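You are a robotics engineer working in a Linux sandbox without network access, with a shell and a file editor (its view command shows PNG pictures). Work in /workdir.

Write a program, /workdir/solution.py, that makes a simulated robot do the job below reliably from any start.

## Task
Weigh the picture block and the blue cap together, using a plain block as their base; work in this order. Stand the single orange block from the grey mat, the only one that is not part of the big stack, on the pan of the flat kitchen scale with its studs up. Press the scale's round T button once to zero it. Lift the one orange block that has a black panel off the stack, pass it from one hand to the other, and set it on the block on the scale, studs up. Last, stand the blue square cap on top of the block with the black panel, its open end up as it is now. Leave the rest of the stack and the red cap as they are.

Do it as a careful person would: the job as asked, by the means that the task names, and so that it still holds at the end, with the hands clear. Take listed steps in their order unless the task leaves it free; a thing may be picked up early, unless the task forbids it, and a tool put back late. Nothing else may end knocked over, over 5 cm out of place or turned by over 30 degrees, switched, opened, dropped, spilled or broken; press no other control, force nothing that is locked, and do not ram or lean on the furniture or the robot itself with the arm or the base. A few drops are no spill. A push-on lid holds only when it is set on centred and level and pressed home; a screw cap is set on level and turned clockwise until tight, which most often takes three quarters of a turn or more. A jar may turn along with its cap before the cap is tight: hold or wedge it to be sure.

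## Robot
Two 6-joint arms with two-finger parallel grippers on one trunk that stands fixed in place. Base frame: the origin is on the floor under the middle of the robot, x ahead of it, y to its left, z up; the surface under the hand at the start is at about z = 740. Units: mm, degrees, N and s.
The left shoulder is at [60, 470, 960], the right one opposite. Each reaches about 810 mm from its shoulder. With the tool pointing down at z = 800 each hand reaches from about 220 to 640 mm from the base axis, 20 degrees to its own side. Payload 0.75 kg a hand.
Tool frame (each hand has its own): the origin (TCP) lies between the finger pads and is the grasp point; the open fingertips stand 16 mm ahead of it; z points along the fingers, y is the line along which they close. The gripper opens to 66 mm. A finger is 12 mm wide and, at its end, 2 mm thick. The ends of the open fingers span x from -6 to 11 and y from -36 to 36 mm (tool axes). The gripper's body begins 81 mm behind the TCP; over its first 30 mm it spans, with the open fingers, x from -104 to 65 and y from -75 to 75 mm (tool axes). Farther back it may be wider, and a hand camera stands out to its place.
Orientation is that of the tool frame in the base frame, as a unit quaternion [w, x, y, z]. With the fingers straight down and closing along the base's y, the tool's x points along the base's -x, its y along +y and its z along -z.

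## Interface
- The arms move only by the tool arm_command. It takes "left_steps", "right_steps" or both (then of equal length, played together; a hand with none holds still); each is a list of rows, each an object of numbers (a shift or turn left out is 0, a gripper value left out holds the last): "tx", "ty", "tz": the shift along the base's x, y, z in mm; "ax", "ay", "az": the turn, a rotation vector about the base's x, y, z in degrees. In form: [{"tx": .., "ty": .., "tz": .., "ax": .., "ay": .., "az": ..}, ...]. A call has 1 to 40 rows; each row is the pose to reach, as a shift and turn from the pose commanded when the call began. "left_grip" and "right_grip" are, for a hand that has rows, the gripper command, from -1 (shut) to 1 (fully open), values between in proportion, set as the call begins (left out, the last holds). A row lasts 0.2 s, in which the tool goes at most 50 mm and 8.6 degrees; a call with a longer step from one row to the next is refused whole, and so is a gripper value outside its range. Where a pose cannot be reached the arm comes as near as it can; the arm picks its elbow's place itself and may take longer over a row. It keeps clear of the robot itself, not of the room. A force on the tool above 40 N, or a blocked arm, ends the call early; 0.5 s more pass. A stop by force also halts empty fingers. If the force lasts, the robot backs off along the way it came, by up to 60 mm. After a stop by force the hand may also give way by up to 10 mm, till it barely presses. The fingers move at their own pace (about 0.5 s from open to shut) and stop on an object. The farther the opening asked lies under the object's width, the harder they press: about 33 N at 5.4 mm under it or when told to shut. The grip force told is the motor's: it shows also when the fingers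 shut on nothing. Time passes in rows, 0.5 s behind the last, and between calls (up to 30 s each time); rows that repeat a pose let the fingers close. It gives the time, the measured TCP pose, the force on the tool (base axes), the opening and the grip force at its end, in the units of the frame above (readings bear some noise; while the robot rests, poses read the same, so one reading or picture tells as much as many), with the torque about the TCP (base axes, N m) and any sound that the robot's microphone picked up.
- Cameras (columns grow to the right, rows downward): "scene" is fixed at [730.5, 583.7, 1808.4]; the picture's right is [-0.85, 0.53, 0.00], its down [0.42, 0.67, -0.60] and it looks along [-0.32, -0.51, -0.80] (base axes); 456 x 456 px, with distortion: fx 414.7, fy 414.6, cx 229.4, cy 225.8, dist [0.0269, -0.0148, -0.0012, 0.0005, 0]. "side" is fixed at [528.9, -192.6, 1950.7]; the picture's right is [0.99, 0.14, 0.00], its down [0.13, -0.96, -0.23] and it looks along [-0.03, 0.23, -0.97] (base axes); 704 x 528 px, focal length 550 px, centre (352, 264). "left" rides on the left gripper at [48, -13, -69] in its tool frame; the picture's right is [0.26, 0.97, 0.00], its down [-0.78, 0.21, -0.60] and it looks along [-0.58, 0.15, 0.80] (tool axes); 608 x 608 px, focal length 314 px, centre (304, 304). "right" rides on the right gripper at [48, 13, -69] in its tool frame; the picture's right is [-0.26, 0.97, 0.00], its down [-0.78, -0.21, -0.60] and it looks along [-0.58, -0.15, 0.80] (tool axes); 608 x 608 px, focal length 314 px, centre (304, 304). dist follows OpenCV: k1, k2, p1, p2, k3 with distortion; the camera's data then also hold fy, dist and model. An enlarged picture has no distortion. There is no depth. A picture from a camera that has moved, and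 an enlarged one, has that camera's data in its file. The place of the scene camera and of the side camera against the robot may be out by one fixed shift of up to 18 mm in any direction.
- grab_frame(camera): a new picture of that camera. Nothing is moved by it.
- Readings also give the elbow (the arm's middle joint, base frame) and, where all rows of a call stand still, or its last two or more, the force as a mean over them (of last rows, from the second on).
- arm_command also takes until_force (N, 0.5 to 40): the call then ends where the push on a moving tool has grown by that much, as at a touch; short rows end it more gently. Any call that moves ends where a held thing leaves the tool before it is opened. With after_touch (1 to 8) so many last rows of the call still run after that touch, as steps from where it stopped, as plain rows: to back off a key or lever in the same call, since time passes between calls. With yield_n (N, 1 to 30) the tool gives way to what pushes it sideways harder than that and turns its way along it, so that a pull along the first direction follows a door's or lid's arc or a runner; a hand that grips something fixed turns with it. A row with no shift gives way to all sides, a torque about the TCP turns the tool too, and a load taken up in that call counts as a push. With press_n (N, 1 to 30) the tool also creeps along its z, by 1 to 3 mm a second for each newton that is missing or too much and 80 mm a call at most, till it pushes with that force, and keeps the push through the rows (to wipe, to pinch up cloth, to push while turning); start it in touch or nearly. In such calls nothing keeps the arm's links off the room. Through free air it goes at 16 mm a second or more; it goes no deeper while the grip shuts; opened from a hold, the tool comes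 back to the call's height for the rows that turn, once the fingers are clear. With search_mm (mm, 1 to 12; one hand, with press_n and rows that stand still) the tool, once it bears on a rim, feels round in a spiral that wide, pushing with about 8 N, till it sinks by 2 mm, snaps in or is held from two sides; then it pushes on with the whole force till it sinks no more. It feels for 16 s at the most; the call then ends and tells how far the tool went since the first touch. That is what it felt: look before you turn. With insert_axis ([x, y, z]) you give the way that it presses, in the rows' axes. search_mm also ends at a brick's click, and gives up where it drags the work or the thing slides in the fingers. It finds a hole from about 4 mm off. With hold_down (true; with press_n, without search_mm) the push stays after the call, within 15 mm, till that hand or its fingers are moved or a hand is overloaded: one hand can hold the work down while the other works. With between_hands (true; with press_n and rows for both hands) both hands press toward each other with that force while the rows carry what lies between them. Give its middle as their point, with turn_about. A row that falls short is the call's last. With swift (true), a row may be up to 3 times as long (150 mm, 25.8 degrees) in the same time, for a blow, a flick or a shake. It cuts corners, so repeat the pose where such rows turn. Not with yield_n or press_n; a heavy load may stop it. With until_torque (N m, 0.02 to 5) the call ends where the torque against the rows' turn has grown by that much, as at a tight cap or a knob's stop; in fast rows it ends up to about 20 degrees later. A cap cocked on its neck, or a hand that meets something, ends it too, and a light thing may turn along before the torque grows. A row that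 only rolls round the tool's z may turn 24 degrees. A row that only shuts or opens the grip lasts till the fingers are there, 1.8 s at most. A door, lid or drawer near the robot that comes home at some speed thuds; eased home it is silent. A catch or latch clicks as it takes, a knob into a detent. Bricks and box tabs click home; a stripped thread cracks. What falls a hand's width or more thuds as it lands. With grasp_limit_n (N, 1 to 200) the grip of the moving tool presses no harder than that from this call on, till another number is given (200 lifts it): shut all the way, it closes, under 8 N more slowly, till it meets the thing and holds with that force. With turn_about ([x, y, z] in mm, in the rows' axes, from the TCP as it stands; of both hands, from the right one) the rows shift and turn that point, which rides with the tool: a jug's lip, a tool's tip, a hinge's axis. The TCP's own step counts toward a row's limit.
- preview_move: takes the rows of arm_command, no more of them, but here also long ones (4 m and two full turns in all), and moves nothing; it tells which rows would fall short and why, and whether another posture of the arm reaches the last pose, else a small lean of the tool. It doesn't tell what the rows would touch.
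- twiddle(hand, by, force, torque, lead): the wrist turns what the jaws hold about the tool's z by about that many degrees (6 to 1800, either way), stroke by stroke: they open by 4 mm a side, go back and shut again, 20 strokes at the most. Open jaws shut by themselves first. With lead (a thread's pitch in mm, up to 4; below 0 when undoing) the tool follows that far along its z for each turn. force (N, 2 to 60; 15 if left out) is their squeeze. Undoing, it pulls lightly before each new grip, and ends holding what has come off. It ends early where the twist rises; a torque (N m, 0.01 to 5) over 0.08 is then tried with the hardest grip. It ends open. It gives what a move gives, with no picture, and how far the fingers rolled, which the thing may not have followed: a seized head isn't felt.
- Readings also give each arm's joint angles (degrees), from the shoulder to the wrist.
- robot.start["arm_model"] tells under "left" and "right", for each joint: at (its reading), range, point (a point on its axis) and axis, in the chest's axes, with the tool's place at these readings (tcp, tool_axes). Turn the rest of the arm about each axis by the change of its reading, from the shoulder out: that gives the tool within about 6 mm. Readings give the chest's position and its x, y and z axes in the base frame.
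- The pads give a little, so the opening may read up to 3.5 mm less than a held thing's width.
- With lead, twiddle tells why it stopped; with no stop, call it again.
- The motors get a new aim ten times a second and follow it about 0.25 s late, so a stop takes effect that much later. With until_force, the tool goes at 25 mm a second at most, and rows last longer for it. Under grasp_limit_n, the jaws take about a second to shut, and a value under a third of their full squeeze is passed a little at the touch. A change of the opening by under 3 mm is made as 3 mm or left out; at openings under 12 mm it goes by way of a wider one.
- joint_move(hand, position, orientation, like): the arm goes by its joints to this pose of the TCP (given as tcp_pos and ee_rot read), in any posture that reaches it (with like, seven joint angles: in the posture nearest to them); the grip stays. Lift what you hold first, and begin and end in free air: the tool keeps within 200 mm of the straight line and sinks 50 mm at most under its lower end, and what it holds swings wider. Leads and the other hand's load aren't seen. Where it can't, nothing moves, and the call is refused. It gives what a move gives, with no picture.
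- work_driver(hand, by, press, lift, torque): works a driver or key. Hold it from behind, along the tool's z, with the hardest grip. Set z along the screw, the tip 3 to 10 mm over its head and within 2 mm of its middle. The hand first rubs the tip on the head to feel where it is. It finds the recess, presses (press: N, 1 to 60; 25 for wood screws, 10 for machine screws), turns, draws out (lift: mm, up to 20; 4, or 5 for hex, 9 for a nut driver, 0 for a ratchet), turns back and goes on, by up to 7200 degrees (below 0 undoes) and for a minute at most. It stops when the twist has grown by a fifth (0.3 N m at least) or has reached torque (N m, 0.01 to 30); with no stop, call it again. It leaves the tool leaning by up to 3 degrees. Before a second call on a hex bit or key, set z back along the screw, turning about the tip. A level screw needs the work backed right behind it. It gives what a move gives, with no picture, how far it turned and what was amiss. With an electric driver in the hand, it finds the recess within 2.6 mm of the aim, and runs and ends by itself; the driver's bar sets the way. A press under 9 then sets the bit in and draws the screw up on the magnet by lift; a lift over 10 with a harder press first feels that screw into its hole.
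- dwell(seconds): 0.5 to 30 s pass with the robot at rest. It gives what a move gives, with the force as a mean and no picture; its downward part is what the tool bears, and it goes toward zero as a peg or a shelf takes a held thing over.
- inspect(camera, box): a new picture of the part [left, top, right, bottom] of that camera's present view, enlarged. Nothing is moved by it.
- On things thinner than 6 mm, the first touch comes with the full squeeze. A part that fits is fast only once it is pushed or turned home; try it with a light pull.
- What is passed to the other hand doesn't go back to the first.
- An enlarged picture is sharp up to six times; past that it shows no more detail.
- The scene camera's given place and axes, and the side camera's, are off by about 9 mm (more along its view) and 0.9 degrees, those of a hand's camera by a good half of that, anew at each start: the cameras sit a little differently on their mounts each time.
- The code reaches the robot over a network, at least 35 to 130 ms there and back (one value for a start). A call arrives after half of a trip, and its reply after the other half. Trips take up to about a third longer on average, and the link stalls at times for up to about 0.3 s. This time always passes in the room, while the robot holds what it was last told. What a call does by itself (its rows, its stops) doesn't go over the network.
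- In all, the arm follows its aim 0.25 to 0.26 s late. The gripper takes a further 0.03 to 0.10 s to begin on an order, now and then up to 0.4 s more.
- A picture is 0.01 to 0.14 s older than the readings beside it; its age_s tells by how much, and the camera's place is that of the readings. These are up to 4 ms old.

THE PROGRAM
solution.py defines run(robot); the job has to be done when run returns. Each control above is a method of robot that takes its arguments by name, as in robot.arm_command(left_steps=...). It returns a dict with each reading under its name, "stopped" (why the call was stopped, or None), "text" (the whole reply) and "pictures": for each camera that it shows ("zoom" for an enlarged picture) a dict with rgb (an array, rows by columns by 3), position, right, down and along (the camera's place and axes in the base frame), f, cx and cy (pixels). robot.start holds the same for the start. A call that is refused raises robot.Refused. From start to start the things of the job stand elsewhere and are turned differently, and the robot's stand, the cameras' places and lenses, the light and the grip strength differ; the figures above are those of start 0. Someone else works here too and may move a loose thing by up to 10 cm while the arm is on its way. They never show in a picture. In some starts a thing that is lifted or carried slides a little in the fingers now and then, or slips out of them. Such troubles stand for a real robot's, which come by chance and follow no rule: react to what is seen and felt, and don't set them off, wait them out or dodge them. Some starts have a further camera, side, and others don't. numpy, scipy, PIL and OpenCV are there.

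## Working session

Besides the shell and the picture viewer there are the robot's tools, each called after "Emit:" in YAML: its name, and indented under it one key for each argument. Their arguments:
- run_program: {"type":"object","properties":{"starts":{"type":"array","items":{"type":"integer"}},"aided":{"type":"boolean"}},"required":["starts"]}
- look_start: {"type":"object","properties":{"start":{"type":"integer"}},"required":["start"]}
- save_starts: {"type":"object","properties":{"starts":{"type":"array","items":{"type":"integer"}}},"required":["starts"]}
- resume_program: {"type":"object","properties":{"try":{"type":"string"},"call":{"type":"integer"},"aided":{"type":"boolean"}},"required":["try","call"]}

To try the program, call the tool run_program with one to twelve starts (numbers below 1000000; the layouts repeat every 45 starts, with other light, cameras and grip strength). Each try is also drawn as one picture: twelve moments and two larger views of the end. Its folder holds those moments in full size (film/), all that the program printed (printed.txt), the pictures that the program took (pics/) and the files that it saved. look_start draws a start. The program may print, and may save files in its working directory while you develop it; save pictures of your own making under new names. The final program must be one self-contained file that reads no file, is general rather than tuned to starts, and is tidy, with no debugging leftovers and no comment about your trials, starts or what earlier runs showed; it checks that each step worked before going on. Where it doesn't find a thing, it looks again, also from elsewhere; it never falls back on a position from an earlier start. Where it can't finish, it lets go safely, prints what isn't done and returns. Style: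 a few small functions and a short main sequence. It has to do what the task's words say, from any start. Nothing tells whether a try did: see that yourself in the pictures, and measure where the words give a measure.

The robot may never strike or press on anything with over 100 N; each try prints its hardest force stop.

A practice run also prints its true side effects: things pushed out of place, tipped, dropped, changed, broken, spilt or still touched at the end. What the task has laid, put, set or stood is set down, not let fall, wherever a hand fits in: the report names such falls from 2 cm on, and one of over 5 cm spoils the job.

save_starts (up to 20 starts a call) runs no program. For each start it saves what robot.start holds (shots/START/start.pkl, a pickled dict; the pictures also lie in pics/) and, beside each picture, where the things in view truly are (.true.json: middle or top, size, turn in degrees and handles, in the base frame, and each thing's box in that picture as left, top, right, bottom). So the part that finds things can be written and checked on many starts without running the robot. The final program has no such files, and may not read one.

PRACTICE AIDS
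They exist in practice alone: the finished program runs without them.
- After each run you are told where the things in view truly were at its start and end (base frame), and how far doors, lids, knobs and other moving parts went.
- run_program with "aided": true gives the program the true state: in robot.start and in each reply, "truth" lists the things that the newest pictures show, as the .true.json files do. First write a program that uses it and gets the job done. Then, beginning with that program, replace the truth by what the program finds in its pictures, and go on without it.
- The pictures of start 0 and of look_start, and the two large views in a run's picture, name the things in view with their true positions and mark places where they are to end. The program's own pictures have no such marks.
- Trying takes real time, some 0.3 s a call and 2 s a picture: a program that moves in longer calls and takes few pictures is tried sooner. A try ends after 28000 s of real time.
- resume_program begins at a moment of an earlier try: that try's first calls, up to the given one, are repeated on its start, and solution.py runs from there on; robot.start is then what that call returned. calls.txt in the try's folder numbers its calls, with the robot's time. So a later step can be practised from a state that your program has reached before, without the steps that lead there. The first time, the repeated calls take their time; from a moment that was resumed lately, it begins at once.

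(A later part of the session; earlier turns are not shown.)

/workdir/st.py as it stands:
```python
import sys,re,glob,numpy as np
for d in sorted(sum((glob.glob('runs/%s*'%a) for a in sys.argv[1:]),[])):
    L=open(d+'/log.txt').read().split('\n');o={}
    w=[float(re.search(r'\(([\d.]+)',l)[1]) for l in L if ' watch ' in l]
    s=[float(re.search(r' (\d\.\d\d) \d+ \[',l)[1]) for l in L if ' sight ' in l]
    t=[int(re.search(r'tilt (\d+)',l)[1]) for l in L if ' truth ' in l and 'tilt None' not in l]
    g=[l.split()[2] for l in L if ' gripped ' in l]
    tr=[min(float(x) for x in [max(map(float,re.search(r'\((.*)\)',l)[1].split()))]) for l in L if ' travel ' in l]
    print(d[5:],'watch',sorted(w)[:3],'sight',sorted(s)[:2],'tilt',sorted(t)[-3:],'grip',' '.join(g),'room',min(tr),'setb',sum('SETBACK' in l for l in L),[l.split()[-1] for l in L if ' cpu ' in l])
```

Emit:
run_program:
  starts: [193,148,103,137,159,156,194,195,196,197,198,199]
  aided: true

```text
start 193: the program ran to its end; ended at 384 s after 310 calls; force stops 0; side effects: none; picture: runs/068_start193/film.png
truly, at the start (base frame, mm): block middle [624.0, -221.0, 803.0], turned 109.0 degrees; scale pan top [398.0, 178.0, 758.0], turned -90.0 degrees; scale tare button middle [294.0, 123.0, 759.0], slid to -0.0 (shut 0.0, open 2.0); star block middle [744.0, 233.0, 962.0], turned -93.0 degrees; cap marker middle [388.0, -22.0, 787.0], turned -20.0 degrees
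truly, at the end (base frame, mm): block middle [403.0, 189.0, 821.0], turned -179.0 degrees; scale tare button middle [294.0, 123.0, 759.0], slid to -0.0 (shut 0.0, open 2.0); star block middle [401.0, 187.0, 923.0], turned -179.0 degrees; cap marker middle [398.0, 186.0, 1034.0], turned -76.0 degrees
truly, parts that move: scale tare button slides from 0 (shut) to 2 (open) mm: -0 at the start, -0 to 2 on the way, -0 at the end
Setback: the picture block slipped out of the left hand

start 148: the program ran to its end; ended at 351 s after 274 calls; force stops 0; side effects: none; picture: runs/068_start148/film.png
truly, at the start (base frame, mm): block middle [624.0, -221.0, 803.0], turned 109.0 degrees; scale pan top [398.0, 178.0, 758.0], turned -90.0 degrees; scale tare button middle [294.0, 123.0, 759.0], slid to -0.0 (shut 0.0, open 2.0); star block middle [744.0, 233.0, 962.0], turned -93.0 degrees; cap marker middle [388.0, -22.0, 787.0], turned -20.0 degrees; cap marker middle [390.0, 398.0, 787.0], turned -90.0 degrees
truly, at the end (base frame, mm): block middle [408.0, 190.0, 821.0], turned 179.0 degrees; scale tare button middle [294.0, 123.0, 759.0], slid to -0.0 (shut 0.0, open 2.0); star block middle [408.0, 187.0, 923.0], turned 179.0 degrees; cap marker middle [406.0, 187.0, 1034.0], turned -76.0 degrees
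truly, parts that move: scale tare button slides from 0 (shut) to 2 (open) mm: -0 at the start, -0 to 1.7 on the way, -0 at the end

start 103: the program ran to its end; ended at 353 s after 281 calls; force stops 0; side effects: none; picture: runs/068_start103/film.png
truly, at the start (base frame, mm): block middle [624.0, -221.0, 803.0], turned 109.0 degrees; scale pan top [398.0, 178.0, 758.0], turned -90.0 degrees; scale tare button middle [294.0, 123.0, 759.0], slid to -0.0 (shut 0.0, open 2.0); star block middle [744.0, 233.0, 962.0], turned -93.0 degrees; cap marker middle [388.0, -22.0, 787.0], turned -20.0 degrees
truly, at the end (base frame, mm): block middle [397.0, 192.0, 821.0], turned 180.0 degrees; scale tare button middle [294.0, 123.0, 759.0], slid to -0.0 (shut 0.0, open 2.0); star block middle [397.0, 191.0, 923.0], turned -179.0 degrees; cap marker middle [396.0, 192.0, 1034.0], turned -74.0 degrees
truly, parts that move: scale tare button slides from 0 (shut) to 2 (open) mm: -0 at the start, -0 to 1.9 on the way, -0 at the end

start 137: the program ran to its end; ended at 413 s after 335 calls; force stops 0; side effects: none; picture: runs/068_start137/film.png
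truly, at the start (base frame, mm): block middle [617.0, -308.0, 803.0], turned 20.0 degrees; scale pan top [348.0, 149.0, 758.0], turned -90.0 degrees; scale tare button middle [244.0, 94.0, 759.0], slid to -0.0 (shut 0.0, open 2.0); star block middle [694.0, 283.0, 962.0], turned -93.0 degrees; cap marker middle [318.0, -177.0, 787.0], turned 103.0 degrees; cap marker middle [340.0, 369.0, 787.0], turned -90.0 degrees
truly, at the end (base frame, mm): block middle [347.0, 149.0, 821.0], turned 30.0 degrees; scale tare button middle [244.0, 94.0, 759.0], slid to -0.0 (shut 0.0, open 2.0); star block middle [345.0, 146.0, 923.0], turned -150.0 degrees; cap marker middle [341.0, 150.0, 1034.0], turned 166.0 degrees
truly, parts that move: scale tare button slides from 0 (shut) to 2 (open) mm: -0 at the start, -0 to 2 on the way, -0 at the end
Setback: the blue cap slipped out of the right hand

start 159: the program ran to its end; ended at 319 s after 283 calls; force stops 0; side effects: none; picture: runs/068_start159/film.png
truly, at the start (base frame, mm): block middle [641.0, -268.0, 803.0], turned 84.0 degrees; scale pan top [398.0, 88.0, 758.0], turned -90.0 degrees; scale tare button middle [294.0, 33.0, 759.0], slid to -0.0 (shut 0.0, open 2.0); star block middle [744.0, 233.0, 962.0], turned -93.0 degrees; cap marker middle [282.0, -115.0, 787.0], turned -92.0 degrees; cap marker middle [390.0, 308.0, 787.0], turned -90.0 degrees
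truly, at the end (base frame, mm): block middle [399.0, 90.0, 821.0], turned -160.0 degrees; scale tare button middle [294.0, 33.0, 759.0], slid to -0.0 (shut 0.0, open 2.0); star block middle [397.0, 86.0, 923.0], turned -160.0 degrees; cap marker middle [398.0, 87.0, 1034.0], turned -39.0 degrees
truly, parts that move: scale tare button slides from 0 (shut) to 2 (open) mm: -0 at the start, -0 to 2 on the way, -0 at the end

start 156: the program ran to its end; ended at 407 s after 303 calls; force stops 0; side effects: none; picture: runs/068_start156/film.png
truly, at the start (base frame, mm): block middle [680.0, -289.0, 803.0], turned 105.0 degrees; scale pan top [348.0, 97.0, 758.0], turned -90.0 degrees; scale tare button middle [244.0, 42.0, 759.0], slid to -0.0 (shut 0.0, open 2.0); star block middle [694.0, 183.0, 962.0], turned -93.0 degrees; cap marker middle [292.0, -230.0, 787.0], turned -63.0 degrees; cap marker middle [340.0, 317.0, 787.0], turned -90.0 degrees
truly, at the end (base frame, mm): block middle [349.0, 83.0, 821.0], turned -150.0 degrees; scale tare button middle [244.0, 42.0, 759.0], slid to -0.0 (shut 0.0, open 2.0); star block middle [350.0, 81.0, 923.0], turned -150.0 degrees; cap marker middle [349.0, 79.0, 1034.0], turned -89.0 degrees
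truly, parts that move: scale tare button slides from 0 (shut) to 2 (open) mm: -0 at the start, -0 to 2 on the way, -0 at the end
Setback: the picture block slipped out of the left hand

start 194: the program ran to its end; ended at 319 s after 278 calls; force stops 0; side effects: none; picture: runs/068_start194/film.png
truly, at the start (base frame, mm): block middle [536.0, -259.0, 803.0], turned -85.0 degrees; scale pan top [348.0, -65.0, 758.0], turned -90.0 degrees; scale tare button middle [244.0, -120.0, 759.0], slid to -0.0 (shut 0.0, open 2.0); star block middle [694.0, 233.0, 962.0], turned -93.0 degrees; cap marker middle [242.0, -333.0, 787.0], turned -18.0 degrees
truly, at the end (base frame, mm): block middle [368.0, -64.0, 821.0], turned 8.0 degrees; scale tare button middle [244.0, -120.0, 759.0], slid to -0.0 (shut 0.0, open 2.0); star block middle [367.0, -64.0, 923.0], turned -171.0 degrees; cap marker middle [365.0, -68.0, 1034.0], turned 69.0 degrees
truly, parts that move: scale tare button slides from 0 (shut) to 2 (open) mm: -0 at the start, -0 to 2 on the way, -0 at the end

start 195: the program ran to its end; ended at 305 s after 283 calls; force stops 0; side effects: none; picture: runs/068_start195/film.png
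truly, at the start (base frame, mm): block middle [578.0, -267.0, 803.0], turned -21.0 degrees; scale pan top [398.0, -37.0, 758.0], turned -90.0 degrees; scale tare button middle [294.0, -92.0, 759.0], slid to -0.0 (shut 0.0, open 2.0); star block middle [744.0, 283.0, 962.0], turned -93.0 degrees; cap marker middle [286.0, -380.0, 787.0], turned 162.0 degrees
truly, at the end (base frame, mm): block middle [398.0, -35.0, 821.0], turned 11.0 degrees; scale tare button middle [294.0, -92.0, 759.0], slid to -0.0 (shut 0.0, open 2.0); star block middle [396.0, -36.0, 923.0], turned -169.0 degrees; cap marker middle [395.0, -38.0, 1034.0], turned 162.0 degrees
truly, parts that move: scale tare button slides from 0 (shut) to 2 (open) mm: -0 at the start, -0 to 2 on the way, -0 at the end

start 196: the program ran to its end; ended at 272 s after 238 calls; force stops 0; side effects: none; picture: runs/068_start196/film.png
truly, at the start (base frame, mm): block middle [670.0, -261.0, 803.0], turned -14.0 degrees; scale pan top [348.0, 185.0, 758.0], turned -90.0 degrees; scale tare button middle [244.0, 130.0, 759.0], slid to -0.0 (shut 0.0, open 2.0); star block middle [694.0, 233.0, 962.0], turned -93.0 degrees; cap marker middle [247.0, -31.0, 787.0], turned -95.0 degrees; cap marker middle [340.0, 405.0, 787.0], turned -90.0 degrees
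truly, at the end (base frame, mm): block middle [347.0, 183.0, 821.0], turned 30.0 degrees; scale tare button middle [244.0, 130.0, 759.0], slid to -0.0 (shut 0.0, open 2.0); star block middle [349.0, 182.0, 923.0], turned -150.0 degrees; cap marker middle [346.0, 183.0, 1034.0], turned -104.0 degrees
truly, parts that move: scale tare button slides from 0 (shut) to 2 (open) mm: -0 at the start, -0 to 2 on the way, -0 at the end

start 197: the program ran to its end; ended at 310 s after 263 calls; force stops 0; side effects: none; picture: runs/068_start197/film.png
truly, at the start (base frame, mm): block middle [550.0, -373.0, 803.0], turned -80.0 degrees; scale pan top [348.0, -16.0, 758.0], turned -90.0 degrees; scale tare button middle [244.0, -71.0, 759.0], slid to -0.0 (shut 0.0, open 2.0); star block middle [694.0, 183.0, 962.0], turned -93.0 degrees; cap marker middle [253.0, -306.0, 787.0], turned 91.0 degrees
truly, at the end (base frame, mm): block middle [366.0, -15.0, 821.0], turned 11.0 degrees; scale tare button middle [244.0, -71.0, 759.0], slid to -0.0 (shut 0.0, open 2.0); star block middle [368.0, -15.0, 923.0], turned -169.0 degrees; cap marker middle [365.0, -17.0, 1034.0], turned 41.0 degrees
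truly, parts that move: scale tare button slides from 0 (shut) to 2 (open) mm: -0 at the start, -0 to 2 on the way, -0 at the end

start 198: the program ran to its end; ended at 281 s after 260 calls; force stops 0; side effects: none; picture: runs/068_start198/film.png
truly, at the start (base frame, mm): block middle [677.0, -156.0, 803.0], turned -53.0 degrees; scale pan top [398.0, 9.0, 758.0], turned -90.0 degrees; scale tare button middle [294.0, -46.0, 759.0], slid to -0.0 (shut 0.0, open 2.0); star block middle [744.0, 283.0, 962.0], turned -93.0 degrees; cap marker middle [296.0, -211.0, 787.0], turned -147.0 degrees
truly, at the end (base frame, mm): block middle [402.0, 10.0, 821.0], turned 9.0 degrees; scale tare button middle [294.0, -46.0, 759.0], slid to -0.0 (shut 0.0, open 2.0); star block middle [401.0, 8.0, 923.0], turned -172.0 degrees; cap marker middle [400.0, 6.0, 1034.0], turned 174.0 degrees
truly, parts that move: scale tare button slides from 0 (shut) to 2 (open) mm: -0 at the start, -0 to 2 on the way, -0 at the end

start 199: the program ran to its end; ended at 480 s after 399 calls; force stops 0; side effects: none; picture: runs/068_start199/film.png
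truly, at the start (base frame, mm): block middle [628.0, -187.0, 803.0], turned -22.0 degrees; scale pan top [357.0, 150.0, 758.0], turned -90.0 degrees; star block middle [744.0, 383.0, 962.0], turned -93.0 degrees; cap marker middle [314.0, -216.0, 787.0], turned 175.0 degrees; cap marker middle [349.0, 370.0, 787.0], turned -90.0 degrees
truly, at the end (base frame, mm): block middle [357.0, 149.0, 821.0], turned 30.0 degrees; scale tare button middle [253.0, 95.0, 759.0], slid to -0.0 (shut 0.0, open 2.0); star block middle [356.0, 146.0, 923.0], turned -150.0 degrees; cap marker middle [352.0, 147.0, 1034.0], turned -90.0 degrees
truly, parts that move: scale tare button slides from 0 (shut) to 2 (open) mm: -0 at the start, -0 to 2 on the way, -0 at the end
Setback: the blue cap slipped out of the right hand
Setback: the blue cap slipped out of the right hand
```

```bash
cd /workdir && for d in runs/068_*; do echo -n "$d: "; grep -E "room" $d/log.txt | awk '{printf "%s ", $NF}'; echo; done; grep -E "lost|SETBACK|BLOCKED|REFUSED" runs/068_*/log.txt | cut -c1-330; python3 st.py 068 2>&1 | tail -30
```

```text
runs/068_start103: 30.13 40.00 40.00 40.00 40.00 40.00 40.00 
runs/068_start137: 40.00 11.32 40.00 40.00 30.67 15.34 37.98 40.00 
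runs/068_start148: 33.15 40.00 40.00 40.00 40.00 
runs/068_start156: 40.00 40.00 38.10 40.00 40.00 
runs/068_start159: 40.00 40.00 25.32 40.00 40.00 40.00 40.00 
runs/068_start193: 30.02 40.00 40.00 40.00 40.00 40.00 
runs/068_start194: 40.00 40.00 40.00 40.00 40.00 40.00 
runs/068_start195: 40.00 40.00 32.56 40.00 40.00 40.00 
runs/068_start196: 32.12 40.00 40.00 
runs/068_start197: 40.00 40.00 40.00 40.00 
runs/068_start198: 40.00 40.00 23.26 40.00 40.00 40.00 
runs/068_start199: 40.00 32.64 40.00 40.00 40.00 40.00 40.00 40.00 40.00 40.00 40.00 
runs/068_start137/log.txt:275.5 lost blue cap [ 321.7 -181.1  779.3] 0.00 7.00 stopped in row 6 (right hand): the held thing left the tool; the commanded pose is now the measured one
runs/068_start137/log.txt:275.5 SETBACK the blue cap slipped out of the right hand ((block (347.00 149.00 821.00) 30.00 0) (star block (345.00 146.00 923.00) -150.00 0) (cap marker (325.00 -176.00 787.00) 102.00 0) (scale (330.00 149.00 749.00) -90.00 0))
runs/068_start156/log.txt:192.1 lost picture block [590.7  23.7 976.2] 0.00 52.80 stopped in row 10 (left hand): the held thing left the tool; the commanded pose is now the measured one
runs/068_start156/log.txt:192.1 SETBACK the picture block slipped out of the left hand ((block (349.00 83.00 821.00) -150.00 0) (star block (591.00 39.00 803.00) -117.00 0) (cap marker (292.00 -230.00 787.00) -63.00 0) (block (693.00 183.00 860.00) -93.00 0) (block (697.00 287.00 962.00) -92.00 0) (block (698.00 285.00 860.00) -
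runs/068_start159/log.txt:284.5 REFUSED left 2 [-65.8  33.   79.1 119.9 -11.9  68.8] [-62.6  22.9  80.1  78.2  12.  102.9]
runs/068_start193/log.txt:188.4 lost picture block [749.8 230.8 948.3] 0.00 53.10 stopped in row 8 (left hand): the held thing left the tool; the commanded pose is now the measured one
runs/068_start193/log.txt:188.4 SETBACK the picture block slipped out of the left hand ((block (406.00 189.00 821.00) -180.00 0) (star block (742.00 236.00 962.00) -93.00 0) (cap marker (388.00 -22.00 787.00) -20.00 0) (block (747.00 337.00 962.00) -92.00 0) (block (742.00 233.00 860.00) -93.00 0) (block (748.00 335.00 860.00) -
runs/068_start199/log.txt:264.9 lost blue cap [ 314.9 -220.5  777.4] 0.00 7.40 stopped in row 5 (right hand): the held thing left the tool; the commanded pose is now the measured one
runs/068_start199/log.txt:264.9 SETBACK the blue cap slipped out of the right hand ((block (357.00 149.00 821.00) 30.00 0) (star block (356.00 146.00 923.00) -150.00 0) (cap marker (315.00 -216.00 787.00) 175.00 0) (scale (339.00 150.00 749.00) -90.00 0))
runs/068_start199/log.txt:318.3 lost blue cap [ 314.6 -218.8  783.8] 0.00 7.40 stopped in row 6 (right hand): the held thing left the tool; the commanded pose is now the measured one
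runs/068_start199/log.txt:318.3 SETBACK the blue cap slipped out of the right hand ((block (357.00 149.00 821.00) 30.00 0) (star block (356.00 146.00 923.00) -150.00 0) (cap marker (314.00 -208.00 787.00) 175.00 0) (scale (339.00 150.00 749.00) -90.00 0))
068_start103 watch [0.79, 0.81, 0.83] sight [0.78, 0.86] tilt [5, 6, 23] grip 52.60 52.60 52.60 7.00 room 35.0 setb 0 ['184.40']
068_start137 watch [0.81, 0.81, 0.82] sight [0.84, 0.85] tilt [6, 6, 10] grip 53.20 52.40 53.00 7.00 7.20 7.20 room 35.0 setb 1 ['284.07']
068_start148 watch [0.88, 0.89, 0.93] sight [0.88, 0.92] tilt [5, 11, 23] grip 53.10 53.10 52.80 7.20 room 35.0 setb 0 ['173.33']
068_start156 watch [0.77, 0.78, 0.79] sight [0.62, 0.78] tilt [4, 4, 5] grip 52.80 52.80 51.60 52.40 7.20 room 8.59 setb 1 ['211.00']
068_start159 watch [0.92, 0.92, 0.93] sight [0.75, 0.78] tilt [6, 7, 9] grip 53.00 53.30 53.30 7.00 room 35.0 setb 0 ['101.07']
068_start193 watch [0.82, 0.85, 0.86] sight [0.78, 0.82] tilt [6, 7, 20] grip 53.10 53.10 52.90 52.50 7.30 room 35.0 setb 1 ['197.29']
068_start194 watch [0.72, 0.74, 0.88] sight [0.57, 0.58] tilt [2, 2, 3] grip 52.60 53.00 52.60 7.00 room 35.0 setb 0 ['85.89']
068_start195 watch [0.81, 0.84, 0.87] sight [0.76, 0.9] tilt [2, 2, 5] grip 53.30 53.30 52.90 7.60 room 35.0 setb 0 ['79.17']
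068_start196 watch [0.9, 0.91, 0.91] sight [0.72, 0.74] tilt [2, 2, 10] grip 53.10 53.10 53.10 7.10 room 35.0 setb 0 ['75.07']
068_start197 watch [0.75, 0.81, 0.82] sight [0.74, 0.84] tilt [2, 3, 3] grip 52.60 52.80 52.60 7.10 room 35.0 setb 0 ['119.82']
068_start198 watch [0.83, 0.83, 0.91] sight [0.74, 0.85] tilt [3, 4, 6] grip 53.20 53.20 53.00 7.10 room 35.0 setb 0 ['72.79']
068_start199 watch [0.78, 0.81, 0.81] sight [0.77, 0.84] tilt [4, 9, 15] grip 53.30 53.10 53.30 7.40 7.40 7.40 7.40 room 31.28 setb 2 ['322.57']
```

```bash
cd /workdir && grep -E "sight|locate" runs/068_start194/log.txt | cut -c1-260 | head -60
```

```text
 39.4 locate plain block (1.00)
 39.4 sight #5 plain block 1.00 99 [-5.9  8.9 -1.8  0.3 -2.2  1.7]
 42.5 locate plain block (1.00)
 42.5 sight #6 plain block 1.00 99 [ 1.5  0.5  0.5 -0.3  0.7  0.3]
 52.6 locate plain block (0.95)
 62.5 locate scale (0.78 0.78 0.78 0.78 0.53 0.78 0.78)
 62.5 sight #9 scale 0.78 99 [-4.3 10.4 -4.  -1.8  2.6  0.5]
 62.5 locate plain block (0.90)
 68.4 locate plain block (0.92)
 73.2 locate plain block (0.92)
 76.0 locate plain block (0.92)
 81.9 locate plain block (0.90)
 92.1 locate plain block (0.88)
 92.1 locate plain block (0.93)
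 92.1 locate picture block (0.91)
 92.1 locate blue cap (0.98)
 92.1 locate red cap (0.82)
 92.1 locate scale (0.93)
102.4 locate scale (0.58 0.29 0.58 0.31 0.58 0.32 0.58 0.58 0.58 0.58 0.58 0.58 0.58 0.58)
102.4 sight #27 scale 0.58 99 [-5.2  6.5 -7.1  2.9 -0.6  1.5]
106.5 locate scale (0.65 0.41 0.65 0.65 0.65 0.65 0.62 0.65 0.65 0.65 0.65 0.65 0.65 0.65)
106.5 sight #28 scale 0.65 99 [-1.5  2.   0.6  0.1  0.1 -0.3]
124.2 locate scale (0.57 0.57 0.57 0.57 0.57 0.57 0.57 0.57 0.57 0.57 0.57 0.57 0.57 0.57)
124.2 sight #29 scale 0.57 99 [-2.2 -2.2 -0.4  0.  -1.1  0.3]
130.1 locate plain block (0.93)
130.1 locate picture block (0.91)
130.1 locate blue cap (0.98)
130.1 locate red cap (0.82)
130.1 locate scale (0.95)
143.7 locate picture block (0.97 0.97 0.97 0.97 0.97 0.97 0.97)
143.7 sight #30 picture block 0.97 99 [-4.7 10.  -1.9 -4.5  0.   0.9]
149.1 locate picture block (0.95 0.93 0.95 0.95 0.95 0.95 0.95)
149.1 sight #31 picture block 0.95 99 [-4.   0.5 -2.  -0.3 -0.7  0.1]
166.9 locate picture block (0.99)
174.0 locate picture block (0.72 0.72 0.72 0.72 0.73 0.73 0.72 0.72 0.72 0.73)
179.8 locate picture block (0.74 0.74 0.74 0.74 0.74 0.74 0.74 0.74 0.74 0.74)
186.1 locate picture block (0.93 0.93 0.93 0.93 0.93 0.92 0.92)
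186.1 sight #38 picture block 0.93 99 [-7.3  8.   3.7  0.6 -1.6  2.2]
190.6 locate picture block (0.99)
190.6 sight #39 picture block 0.99 99 [-0.1  2.3 -0.4 -0.7  0.7 -0.1]
206.4 locate picture block (0.88)
216.6 locate plain block (0.91 0.41 0.28 0.91 0.00 0.91 0.91)
216.6 sight #42 plain block 0.91 99 [-3.5  5.4 -4.4 -0.3  4.1  0.1]
216.6 locate picture block (0.97)
222.6 locate picture block (0.91)
227.5 locate picture block (0.95)
230.7 locate picture block (0.95)
236.1 locate picture block (0.95)
243.9 locate picture block (0.92)
243.9 locate plain block (0.88)
243.9 locate picture block (0.89)
243.9 locate blue cap (0.97)
243.9 locate red cap (0.77)
243.9 locate scale (0.91)
271.4 locate blue cap (0.74 0.74 0.74 0.74 0.74 0.74 0.74 0.74 0.74 0.74 0.74 0.74 0.74 0.74)
271.4 sight #60 blue cap 0.74 99 [-9.8 11.6  0.   0.3  0.3  2.7]
274.6 locate blue cap (0.88 0.88 0.88 0.88 0.88 0.88 0.88)
274.6 sight #61 blue cap 0.88 99 [-1.3 -2.1 -0.7 -0.  -0.  -0.1]
289.7 locate blue cap (0.88)
298.3 locate picture block (0.84 0.50 0.84 0.84 0.00 0.84 0.84)
```

```bash
cd /workdir && cat pick.py x_dev.py; sed -n 60,242p src/c_vision.py
```

```text
import sys,cv2,numpy as np
c,w=int(sys.argv[1]),int(sys.argv[2])
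fs=['runs/%s/ov%03d.jpg'%(a.split(':')[0].replace('_','_start'),int(a.split(':')[1])) for a in sys.argv[3:]]
ims=[cv2.imread(f) for f in fs];ims=[cv2.resize(i,(w,int(w*i.shape[0]/i.shape[1])),interpolation=cv2.INTER_AREA) for i in ims]
o=np.zeros(((len(ims)+c-1)//c*w,c*w,3),np.uint8)
for k,i in enumerate(ims): o[k//c*w:k//c*w+i.shape[0],k%c*w:k%c*w+w]=i[:w]
cv2.imwrite('/workdir/v/a.png',o)
import pickle,os
np.set_printoptions(precision=1,suppress=True,linewidth=200,legacy='1.25')
_n=[0];_log=open('log.txt','w');CELL=[None]
def overlay(view,things,scene=()):
    im=np.ascontiguousarray((view.rgb[:,:,::-1]).clip(0,255).astype(np.uint8))
    scene=list(things)+[t for t in scene if t not in things]
    for t in things:
        m=match_edges(t,view,scene,3,False)
        if m is None: continue
        e,n=edge_errors(t,view,m)[:2]
        for p,ok in zip(view.project(apply(t.T,m[0]))[0],m[3]&(abs(e)<.8+n)):
            cv2.circle(im,tuple(np.rint(p*16).astype(int)),24,(0,255,0) if ok else (255,0,255),-1,cv2.LINE_AA,4)
    return im
def fmt(a):
    if isinstance(a,(float,np.floating)): return '%.2f'%a
    if isinstance(a,(list,tuple)): return '('+' '.join(fmt(x) for x in a)+')'
    if isinstance(a,Thing): return a.name
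    return str(a)
def note(tag,*a):
    if a and isinstance(a[0],(View,list)) and len(a)>2 and isinstance(a[2],Cell):
        views=a[0] if isinstance(a[0],list) else [a[0]]
        for v in views:
            _n[0]+=1;im=overlay(v,a[1],a[2].things());cv2.putText(im,'%d %s %s'%(_n[0],tag,v.camera),(5,20),0,.7,(255,255,0),2)
            cv2.imwrite('ov%03d.jpg'%_n[0],im)
        tag+=' #%d %s'%(_n[0],a[1][0].name);a=a[3:]
    print('%5.1f'%CELL[0].readings['time'] if CELL[0] else '',tag,*map(fmt,a),file=_log,flush=True)
def true_things(robot):
    if 'truth' not in robot.start: return []
    return robot.grab_frame(camera='side' if 'side' in robot.start['pictures'] else 'scene').get('truth',[])
def near_truth(robot,thing):
    ts=[t for t in true_things(robot) if 'centre' in t and t['name'] in('block','star block','cap marker')]
    if not ts: return
    c=thing.middle;t=min(ts,key=lambda t:norm(np.array(t['centre'])-c))
    note('truth',thing.name,t['centre'],t['yaw'],'tilt',t.get('tilt'),'| est',apply(thing.T,(0,0,63.5 if 'block' in thing.name else 47)),yaw_of(thing.T),tilt_of(thing.T))
def true_brief(robot):
    return [(t['name'],t['centre'],t['yaw'],t.get('tilt')) for t in true_things(robot) if 'centre' in t and t['name'] in('block','star block','cap marker','scale')]
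_run=run
def run(robot):
    import traceback,time
    t0=time.process_time()
    try: _run(robot)
    except Exception: note('CRASH',traceback.format_exc());print('CRASH',traceback.format_exc()[-300:])
    note('cpu',time.process_time()-t0)
_note=note;_seen=[]
class Enough(Exception): pass
def note(tag,*a):
    _note(tag,*a)
    if tag=='SETBACK':
        _seen.append(str(a[0]))
        if 'slipped' not in _seen[-1] and _seen.count(_seen[-1])>=3: raise Enough()
_check=Arm.check;_flog=open('force.txt','w')
def _c(self,reply):
    print('%.1f'%reply['time'],self.hand,*reply[self.hand+'_joint angles'],*reply[self.hand+'_wrist_force'],int(bool(reply['stopped'])),int(bool(self.held)),file=_flog,flush=True)
    return _check(self,reply)
Arm.check=_c
            cv2.fillConvexPoly(self.free, cv2.convexHull(np.rint(rims.reshape(-1, 2)).astype(np.int32)), 0)


def sample(image, pixels):
    grid = np.clip(pixels, -1e4, 1e4).astype(np.float32).reshape(-1, pixels.shape[-2] if pixels.ndim > 1 else 1, 2)
    values = cv2.remap(image, grid, None, cv2.INTER_LINEAR, borderMode=cv2.BORDER_REPLICATE)
    return values.reshape(pixels.shape[:-1] + image.shape[2:])


def ray_entries(thing, eye, points):
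    """For each ray and each box of the thing: where the ray enters it (1 is at the point), else infinity."""
    back, planes = inv(thing.T), thing.shape.planes
    start = apply(back, eye)
    speed = np.einsum("nk,bpk->nbp", apply(back, points) - start, planes[..., :3])
    at = (planes[..., 3] - planes[..., :3] @ start) / np.where(np.abs(speed) < 1e-9, 1e-9, speed)
    enter, leave = np.where(speed < 0, at, -np.inf).max(-1), np.where(speed >= 0, at, np.inf).min(-1)
    return np.where((enter < leave) & (leave > 0), enter, np.inf)


def outline(thing, view, scene, cropped=True):
    """Visible outline points of a thing (in its frame), their outward normals in the picture and their colours."""
    e, eye = thing.shape.edges, apply(inv(thing.T), view.T[:3, 3])
    sight, mark = unit(eye - e[:, :3]), e[:, 14] > 0
    first, second = np.sum(e[:, 6:9] * sight, 1), np.sum(e[:, 9:12] * sight, 1)
    keep = np.where(mark, first > 0.15, first * second < 0)
    e, sight, mark = e[keep], sight[keep], mark[keep]
    out = unit(np.cross(e[:, 3:6], sight))
    out *= np.sign(np.sum(out * (e[:, 9:12] + e[:, 6:9] * ~mark[:, None]), 1))[:, None]
    local = e[:, :3] + out * e[:, 12:13]
    points, beside = apply(thing.T, local), apply(thing.T, local + 2.0 * out * ~mark[:, None])
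    if not len(e):
        return local, np.zeros((0, 2)), e[:, 13]
    pixels, depth = view.project(points)
    keep = (depth > 20) & (view.sees(pixels) | (not cropped))
    for other in scene:
        entry = ray_entries(other, view.T[:3, 3], beside)
        if other is thing:
            entry[e[:, 15:16] == np.arange(entry.shape[1])] = np.inf
        blends = ~mark & (other.shape.colour == thing.shape.colour)
        keep &= entry.min(1, initial=np.inf) >= np.where(blends, np.inf, 1 - 3 / depth.clip(20))
    along = view.project(apply(thing.T, local + e[:, 3:6]))[0] - pixels
    normal = unit(along[:, ::-1] * (1, -1))
    normal *= np.sign(np.sum(normal * (view.project(apply(thing.T, local + out))[0] - pixels), 1))[:, None]
    return local[keep], normal[keep], e[keep, 13]


def edge_profiles(view, pixels, normals, colours, reach):
    """How much each place within `reach` pixels along the normals looks like the expected edge."""
    across = np.arange(-reach - 3, reach + 4)
    grid = pixels[:, None] + across[:, None] * normals[:, None]
    sideways = 1.5 * normals[:, None, ::-1] * (1, -1)
    rgb = sum(sample(view.rgb, grid + k * sideways) for k in (-1, 0, 1)) / 3
    change = rgb[:, 4:-2] - rgb[:, 2:-4]
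    strength = norm(change, axis=-1)
    for colour in np.unique(colours):
        rows = colours == colour
        if colour == DARKER:
            strength[rows] *= change[rows].sum(-1) > 0
        elif colour != ANY:
            member = membership(rgb[rows], colour)
            strength[rows] *= ramp(member[:, :-6] - member[:, 6:], 0.15, 0.5)
    usable = view.sees(grid, 0)
    return strength * usable[:, :-6] * usable[:, 6:]


def common_offset(profiles, normals, reach):
    """The shift of the whole outline that most of the edge points agree with."""
    votes = cv2.dilate(np.minimum(profiles, 25).astype(np.float32), np.ones((1, reach // 6 * 2 + 1)))
    votes = cv2.blur(votes, (reach // 6 * 2 + 1, 1))
    steps = np.linspace(-reach, reach, 31)
    shifts = np.array([s for s in product(steps, steps) if norm(s) <= reach])
    index = np.rint(shifts @ normals.T + reach).astype(int).clip(0, 2 * reach)
    total = votes[np.arange(len(normals)), index].sum(1)
    return shifts[np.argmax(total * (1 - 0.15 * norm(shifts, axis=1) / reach))]


def match_edges(thing, view, scene, reach_mm, vote):
    """Outline points, their normals, where their edges were found and whether they were."""
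    local, normals, colours = outline(thing, view, scene)
    if len(local) < 6:
        return None
    pixels, depth = view.project(apply(thing.T, local))
    reach = int(np.clip(reach_mm * view.f / np.median(depth), 3, 110))
    profiles = edge_profiles(view, pixels, normals, colours, reach)
    expected = normals @ common_offset(profiles, normals, reach) if vote else np.zeros(len(local))
    distance = (np.arange(-reach, reach + 1) - expected[:, None]) / (reach * (0.3 if vote else 0.7) + 1)
    peaks = np.zeros_like(profiles)
    middle = profiles[:, 1:-1]
    peaks[:, 1:-1] = middle * ((middle >= profiles[:, :-2]) & (middle >= profiles[:, 2:]) & (middle > 7))
    merit = np.sqrt(peaks) * np.exp(-0.5 * distance ** 2)
    best, rows = merit.argmax(1).clip(1, 2 * reach - 1), np.arange(len(local))
    a, b, c = (profiles[rows, best + k] for k in (-1, 0, 1))
    offset = best - reach + 0.5 * (a - c) / np.minimum(a - 2 * b + c, -1e-6)
    found = merit[rows, best] > 0.5
    return local, normals, pixels + np.where(found, offset, 0)[:, None] * normals, found


def edge_errors(thing, view, match):
    """Distances in mm from the outline to its edges, and how they change as the thing or the view moves."""
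    local, normals, edges, _ = match
    points = apply(thing.T, local)
    pixels, depth = view.project(points)
    error = np.sum((pixels - edges) * normals, 1) * depth / view.f
    push = np.c_[normals, -np.sum(normals * (pixels - view.centre), 1) / view.f] @ view.T[:3, :3].T
    by_thing, by_view = (np.c_[push, np.radians(np.cross(points - T[:3, 3], push))] for T in (thing.T, view.T))
    return error, np.hypot(0.5, depth / view.f), by_thing, -by_view


def improve(slack, before, matches, tolerance):
    """One robust least-squares step of the poses in `slack` toward their edges; they are also drawn to `before`."""
    column = {item: slice(6 * i, 6 * i + 6) for i, item in enumerate(slack)}
    weight = np.concatenate([np.asarray(spread, float) ** -2 for spread in slack.values()])
    H, g = np.diag(weight), weight * np.concatenate([step_between(before[item], item.T) for item in slack])
    for thing, view, match in matches:
        error, noise, *rates = edge_errors(thing, view, match)
        J = np.zeros((len(error), len(g)))
        for item, rate in zip((thing, view), rates):
            if item in slack:
                J[:, column[item]] = rate
        w = 0.3 * match[3] / (1 + (error / np.maximum(tolerance, noise)) ** 2) ** 2
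        w /= np.maximum(noise, tolerance / 3) ** 2
        H, g = H + J.T @ (J * w[:, None]), g + J.T @ (w * error)
    step = -np.linalg.solve(H, g)
    for item in slack:
        item.T = stepped(item.T, step[column[item]])


def fit(things, views, slack, scene=(), reach=25.0, anchors=()):
    """Adjusts the poses in `slack` (thing or view: spread) until the outlines lie on the pictures' edges.

    Returns for each thing the share of its outline that was met, and the number of points that did."""
    scene = list(things) + [t for t in scene if t not in things]
    before = {item: item.T for item in slack} | dict(anchors)
    for stage, span in enumerate([reach, max(reach / 2, 4), max(reach / 4, 3), 3.5, 2.5]):
        matches = [(t, v, match_edges(t, v, scene, span, stage == 0 and reach > 6)) for t in things for v in views]
        matches = [m for m in matches if m[2] is not None]
        for tolerance in np.geomspace(span, max(span / 5, 0.7), 5):
            improve(slack, before, matches, tolerance)
    met = {thing: [] for thing in things}
    for thing, view, match in matches:
        error, noise = edge_errors(thing, view, match)[:2]
        met[thing].extend(match[3] & (np.abs(error) < 0.8 + noise))
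    return [(np.mean(m) if m else 0.0, int(np.sum(m))) for m in met.values()]


def edge_maps(view, colour, spread):
    """For 16 directions: how clearly an edge of this colour faces that way within `spread` pixels."""
    field = view.rgb.mean(2) / 12 if colour in (ANY, DARKER) else membership(view.rgb, colour) * 3
    gx, gy = (cv2.Sobel(field, cv2.CV_32F, *order, scale=-1 / 4) * view.free for order in ((1, 0), (0, 1)))
    size, kernel, maps = np.hypot(gx, gy) + 1e-6, np.ones((2 * spread + 1,) * 2), []
    for angle in np.arange(16) * np.pi / 8:
        agreement = (gx * np.float32(np.cos(angle)) + gy * np.float32(np.sin(angle))) / size
        agreement = np.abs(agreement) if colour == ANY else agreement
        maps.append(cv2.dilate(ramp(agreement, 0.85, 0.96) * ramp(size, 0.3, 1.0), kernel))
    return np.pad(maps, ((0, 0), (1, 1), (1, 1)))


def search(group, view, region, level, yaws, tile=90.0, step=6.0):
    """The score and upright pose of the best match, between two corners, for things that share one frame."""
    shape, low, high = group[0].shape, *np.array(region, float)
    centres = [np.r_[xy, level] for xy in product(*map(np.arange, low + tile / 2, high + tile / 2, (tile, tile)))]
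    heights = np.arange(-36, 37, 12) if view.camera in ("left", "right") else [0]
    offsets = np.array(list(product(*[np.arange(-tile / 2, tile / 2, step)] * 2, heights)))
    spread = int(np.clip(0.6 * step * view.f / norm(view.T[:3, 3] - np.mean(centres, 0)), 1, 8))
    maps = {colour: edge_maps(view, colour, spread) for colour in np.unique(shape.edges[:, 13])}
    coloured = view.free if shape.colour == ANY else view.free * membership(view.rgb, shape.colour)
    coloured, best = cv2.blur(coloured, (16 * spread,) * 2), (0.0, None)
    for centre in centres:
        middles, depth = view.project(centre + offsets + shape.corners[-1].mean(0))
        likely = offsets[(depth > 50) & view.sees(middles) & (sample(coloured, middles) > 0.1)]
        for yaw in yaws if len(likely) else ():
            trials = [Thing(thing.name, thing.shape, upright(centre, yaw)) for thing in group]
            outlines = [outline(trial, view, trials, cropped=trial is not trials[0]) for trial in trials]
            local, normals, colours = map(np.concatenate, zip(*outlines))
            pixels = view.project(apply(trials[0].T, local) + likely[:, None])[0]
            u, v = np.moveaxis((pixels + 1.5).clip(0, view.size + 1).astype(int), -1, 0)
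            facing = np.rint(np.arctan2(normals[:, 1], normals[:, 0]) * 8 / np.pi).astype(int) % 16
            scores = sum(maps[c][facing[colours == c], v[:, colours == c], u[:, colours == c]].sum(1) for c in maps)
            if scores.max() > best[0] * max(len(local), 20):
                best = scores.max() / max(len(local), 20), upright(centre + likely[scores.argmax()], yaw)
    return best
```

```bash
cd /workdir && python3 pick.py 3 600 068_194:27 068_194:28 068_194:29
```

```text
(no output)
```

View /workdir/v/a.png

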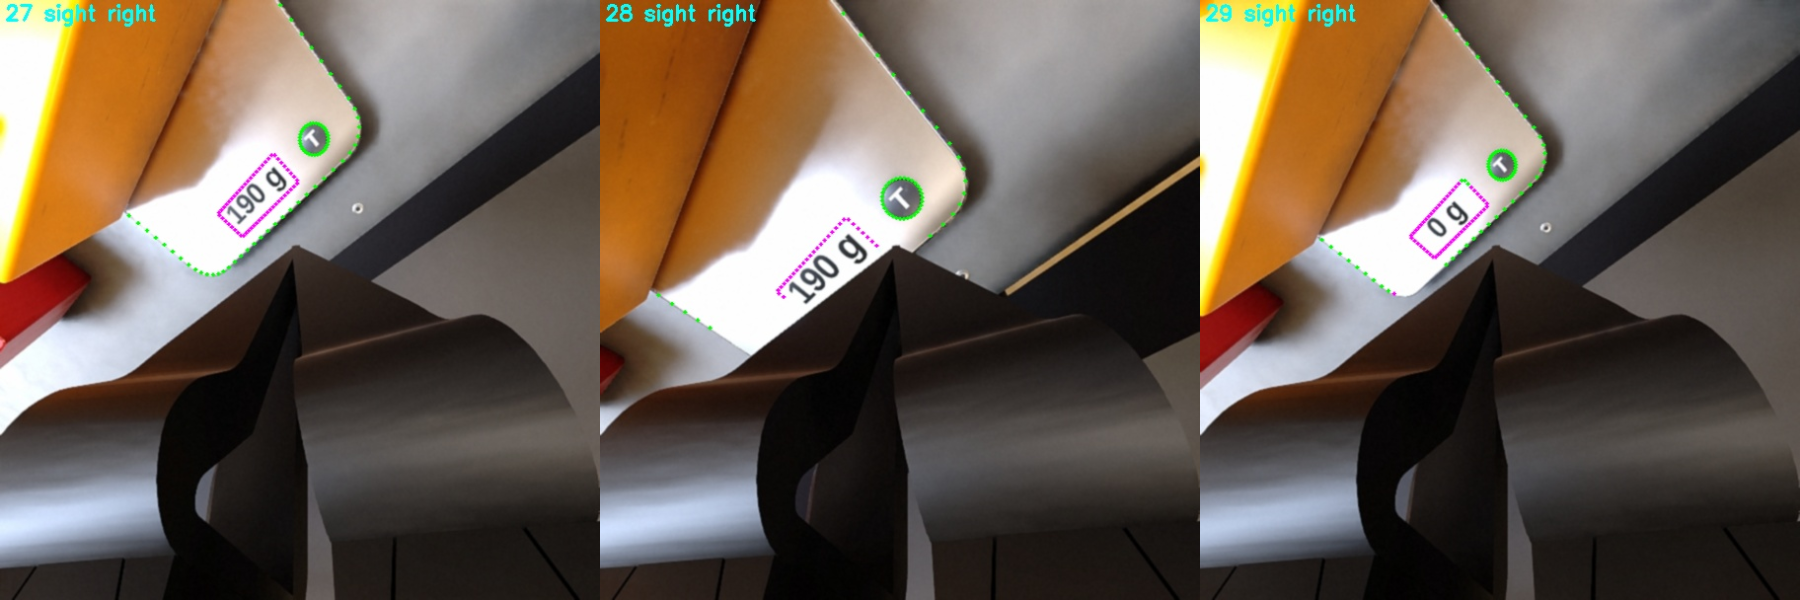

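```bash
cd /workdir && grep -HE "^ *[0-9.]+ sight #[0-9]+ " runs/06[0-9]_*/log.txt runs/05[0-8]_*/log.txt | sed -E 's/runs\/([0-9]+)_start([0-9]+)\/log.txt: *[0-9.]+ sight #([0-9]+) ([a-z ]+) ([0-9.]+) 99.*/\5 \1_\2:\3 \4/' | sort -n > /tmp/s.txt; wc -l /tmp/s.txt; head -40 /tmp/s.txt
```

```text
1626 /tmp/s.txt
0.00 051_116:43 blue cap
0.00 052_114:39 blue cap
0.00 053_93:45 blue cap
0.00 054_52:58 blue cap
0.00 054_57:55 blue cap
0.00 057_102:64 blue cap
0.00 057_60:61 blue cap
0.00 060_37:108 blue cap
0.00 060_82:90 blue cap
0.00 065_22:55 blue cap
0.00 067_182:56 blue cap
0.24 052_106:43 blue cap
0.41 054_61:40 plain block
0.54 067_187:9 scale
0.55 053_25:51 plain block
0.57 068_194:29 scale
0.58 068_194:27 scale
0.60 066_70:96 picture block
0.61 052_100:24 picture block
0.61 063_21:72 blue cap
0.61 066_61:40 plain block
0.62 052_100:23 picture block
0.62 052_100:25 picture block
0.62 057_25:46 scale
0.62 057_25:47 scale
0.62 066_25:39 scale
0.62 068_156:50 plain block
0.63 052_100:26 picture block
0.63 066_25:40 scale
0.63 066_61:9 scale
0.64 052_100:22 picture block
0.64 052_100:27 picture block
0.64 053_70:68 picture block
0.65 051_97:18 scale
0.65 066_70:71 plain block
0.65 067_185:9 scale
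0.65 068_194:28 scale
0.66 054_61:9 scale
0.66 057_47:9 scale
0.66 066_46:37 plain block
```

```bash
cd /workdir && python3 pick.py 3 500 067_187:9 057_25:46 066_25:39 066_61:9 051_97:18 067_185:9
```

```text
(no output)
```

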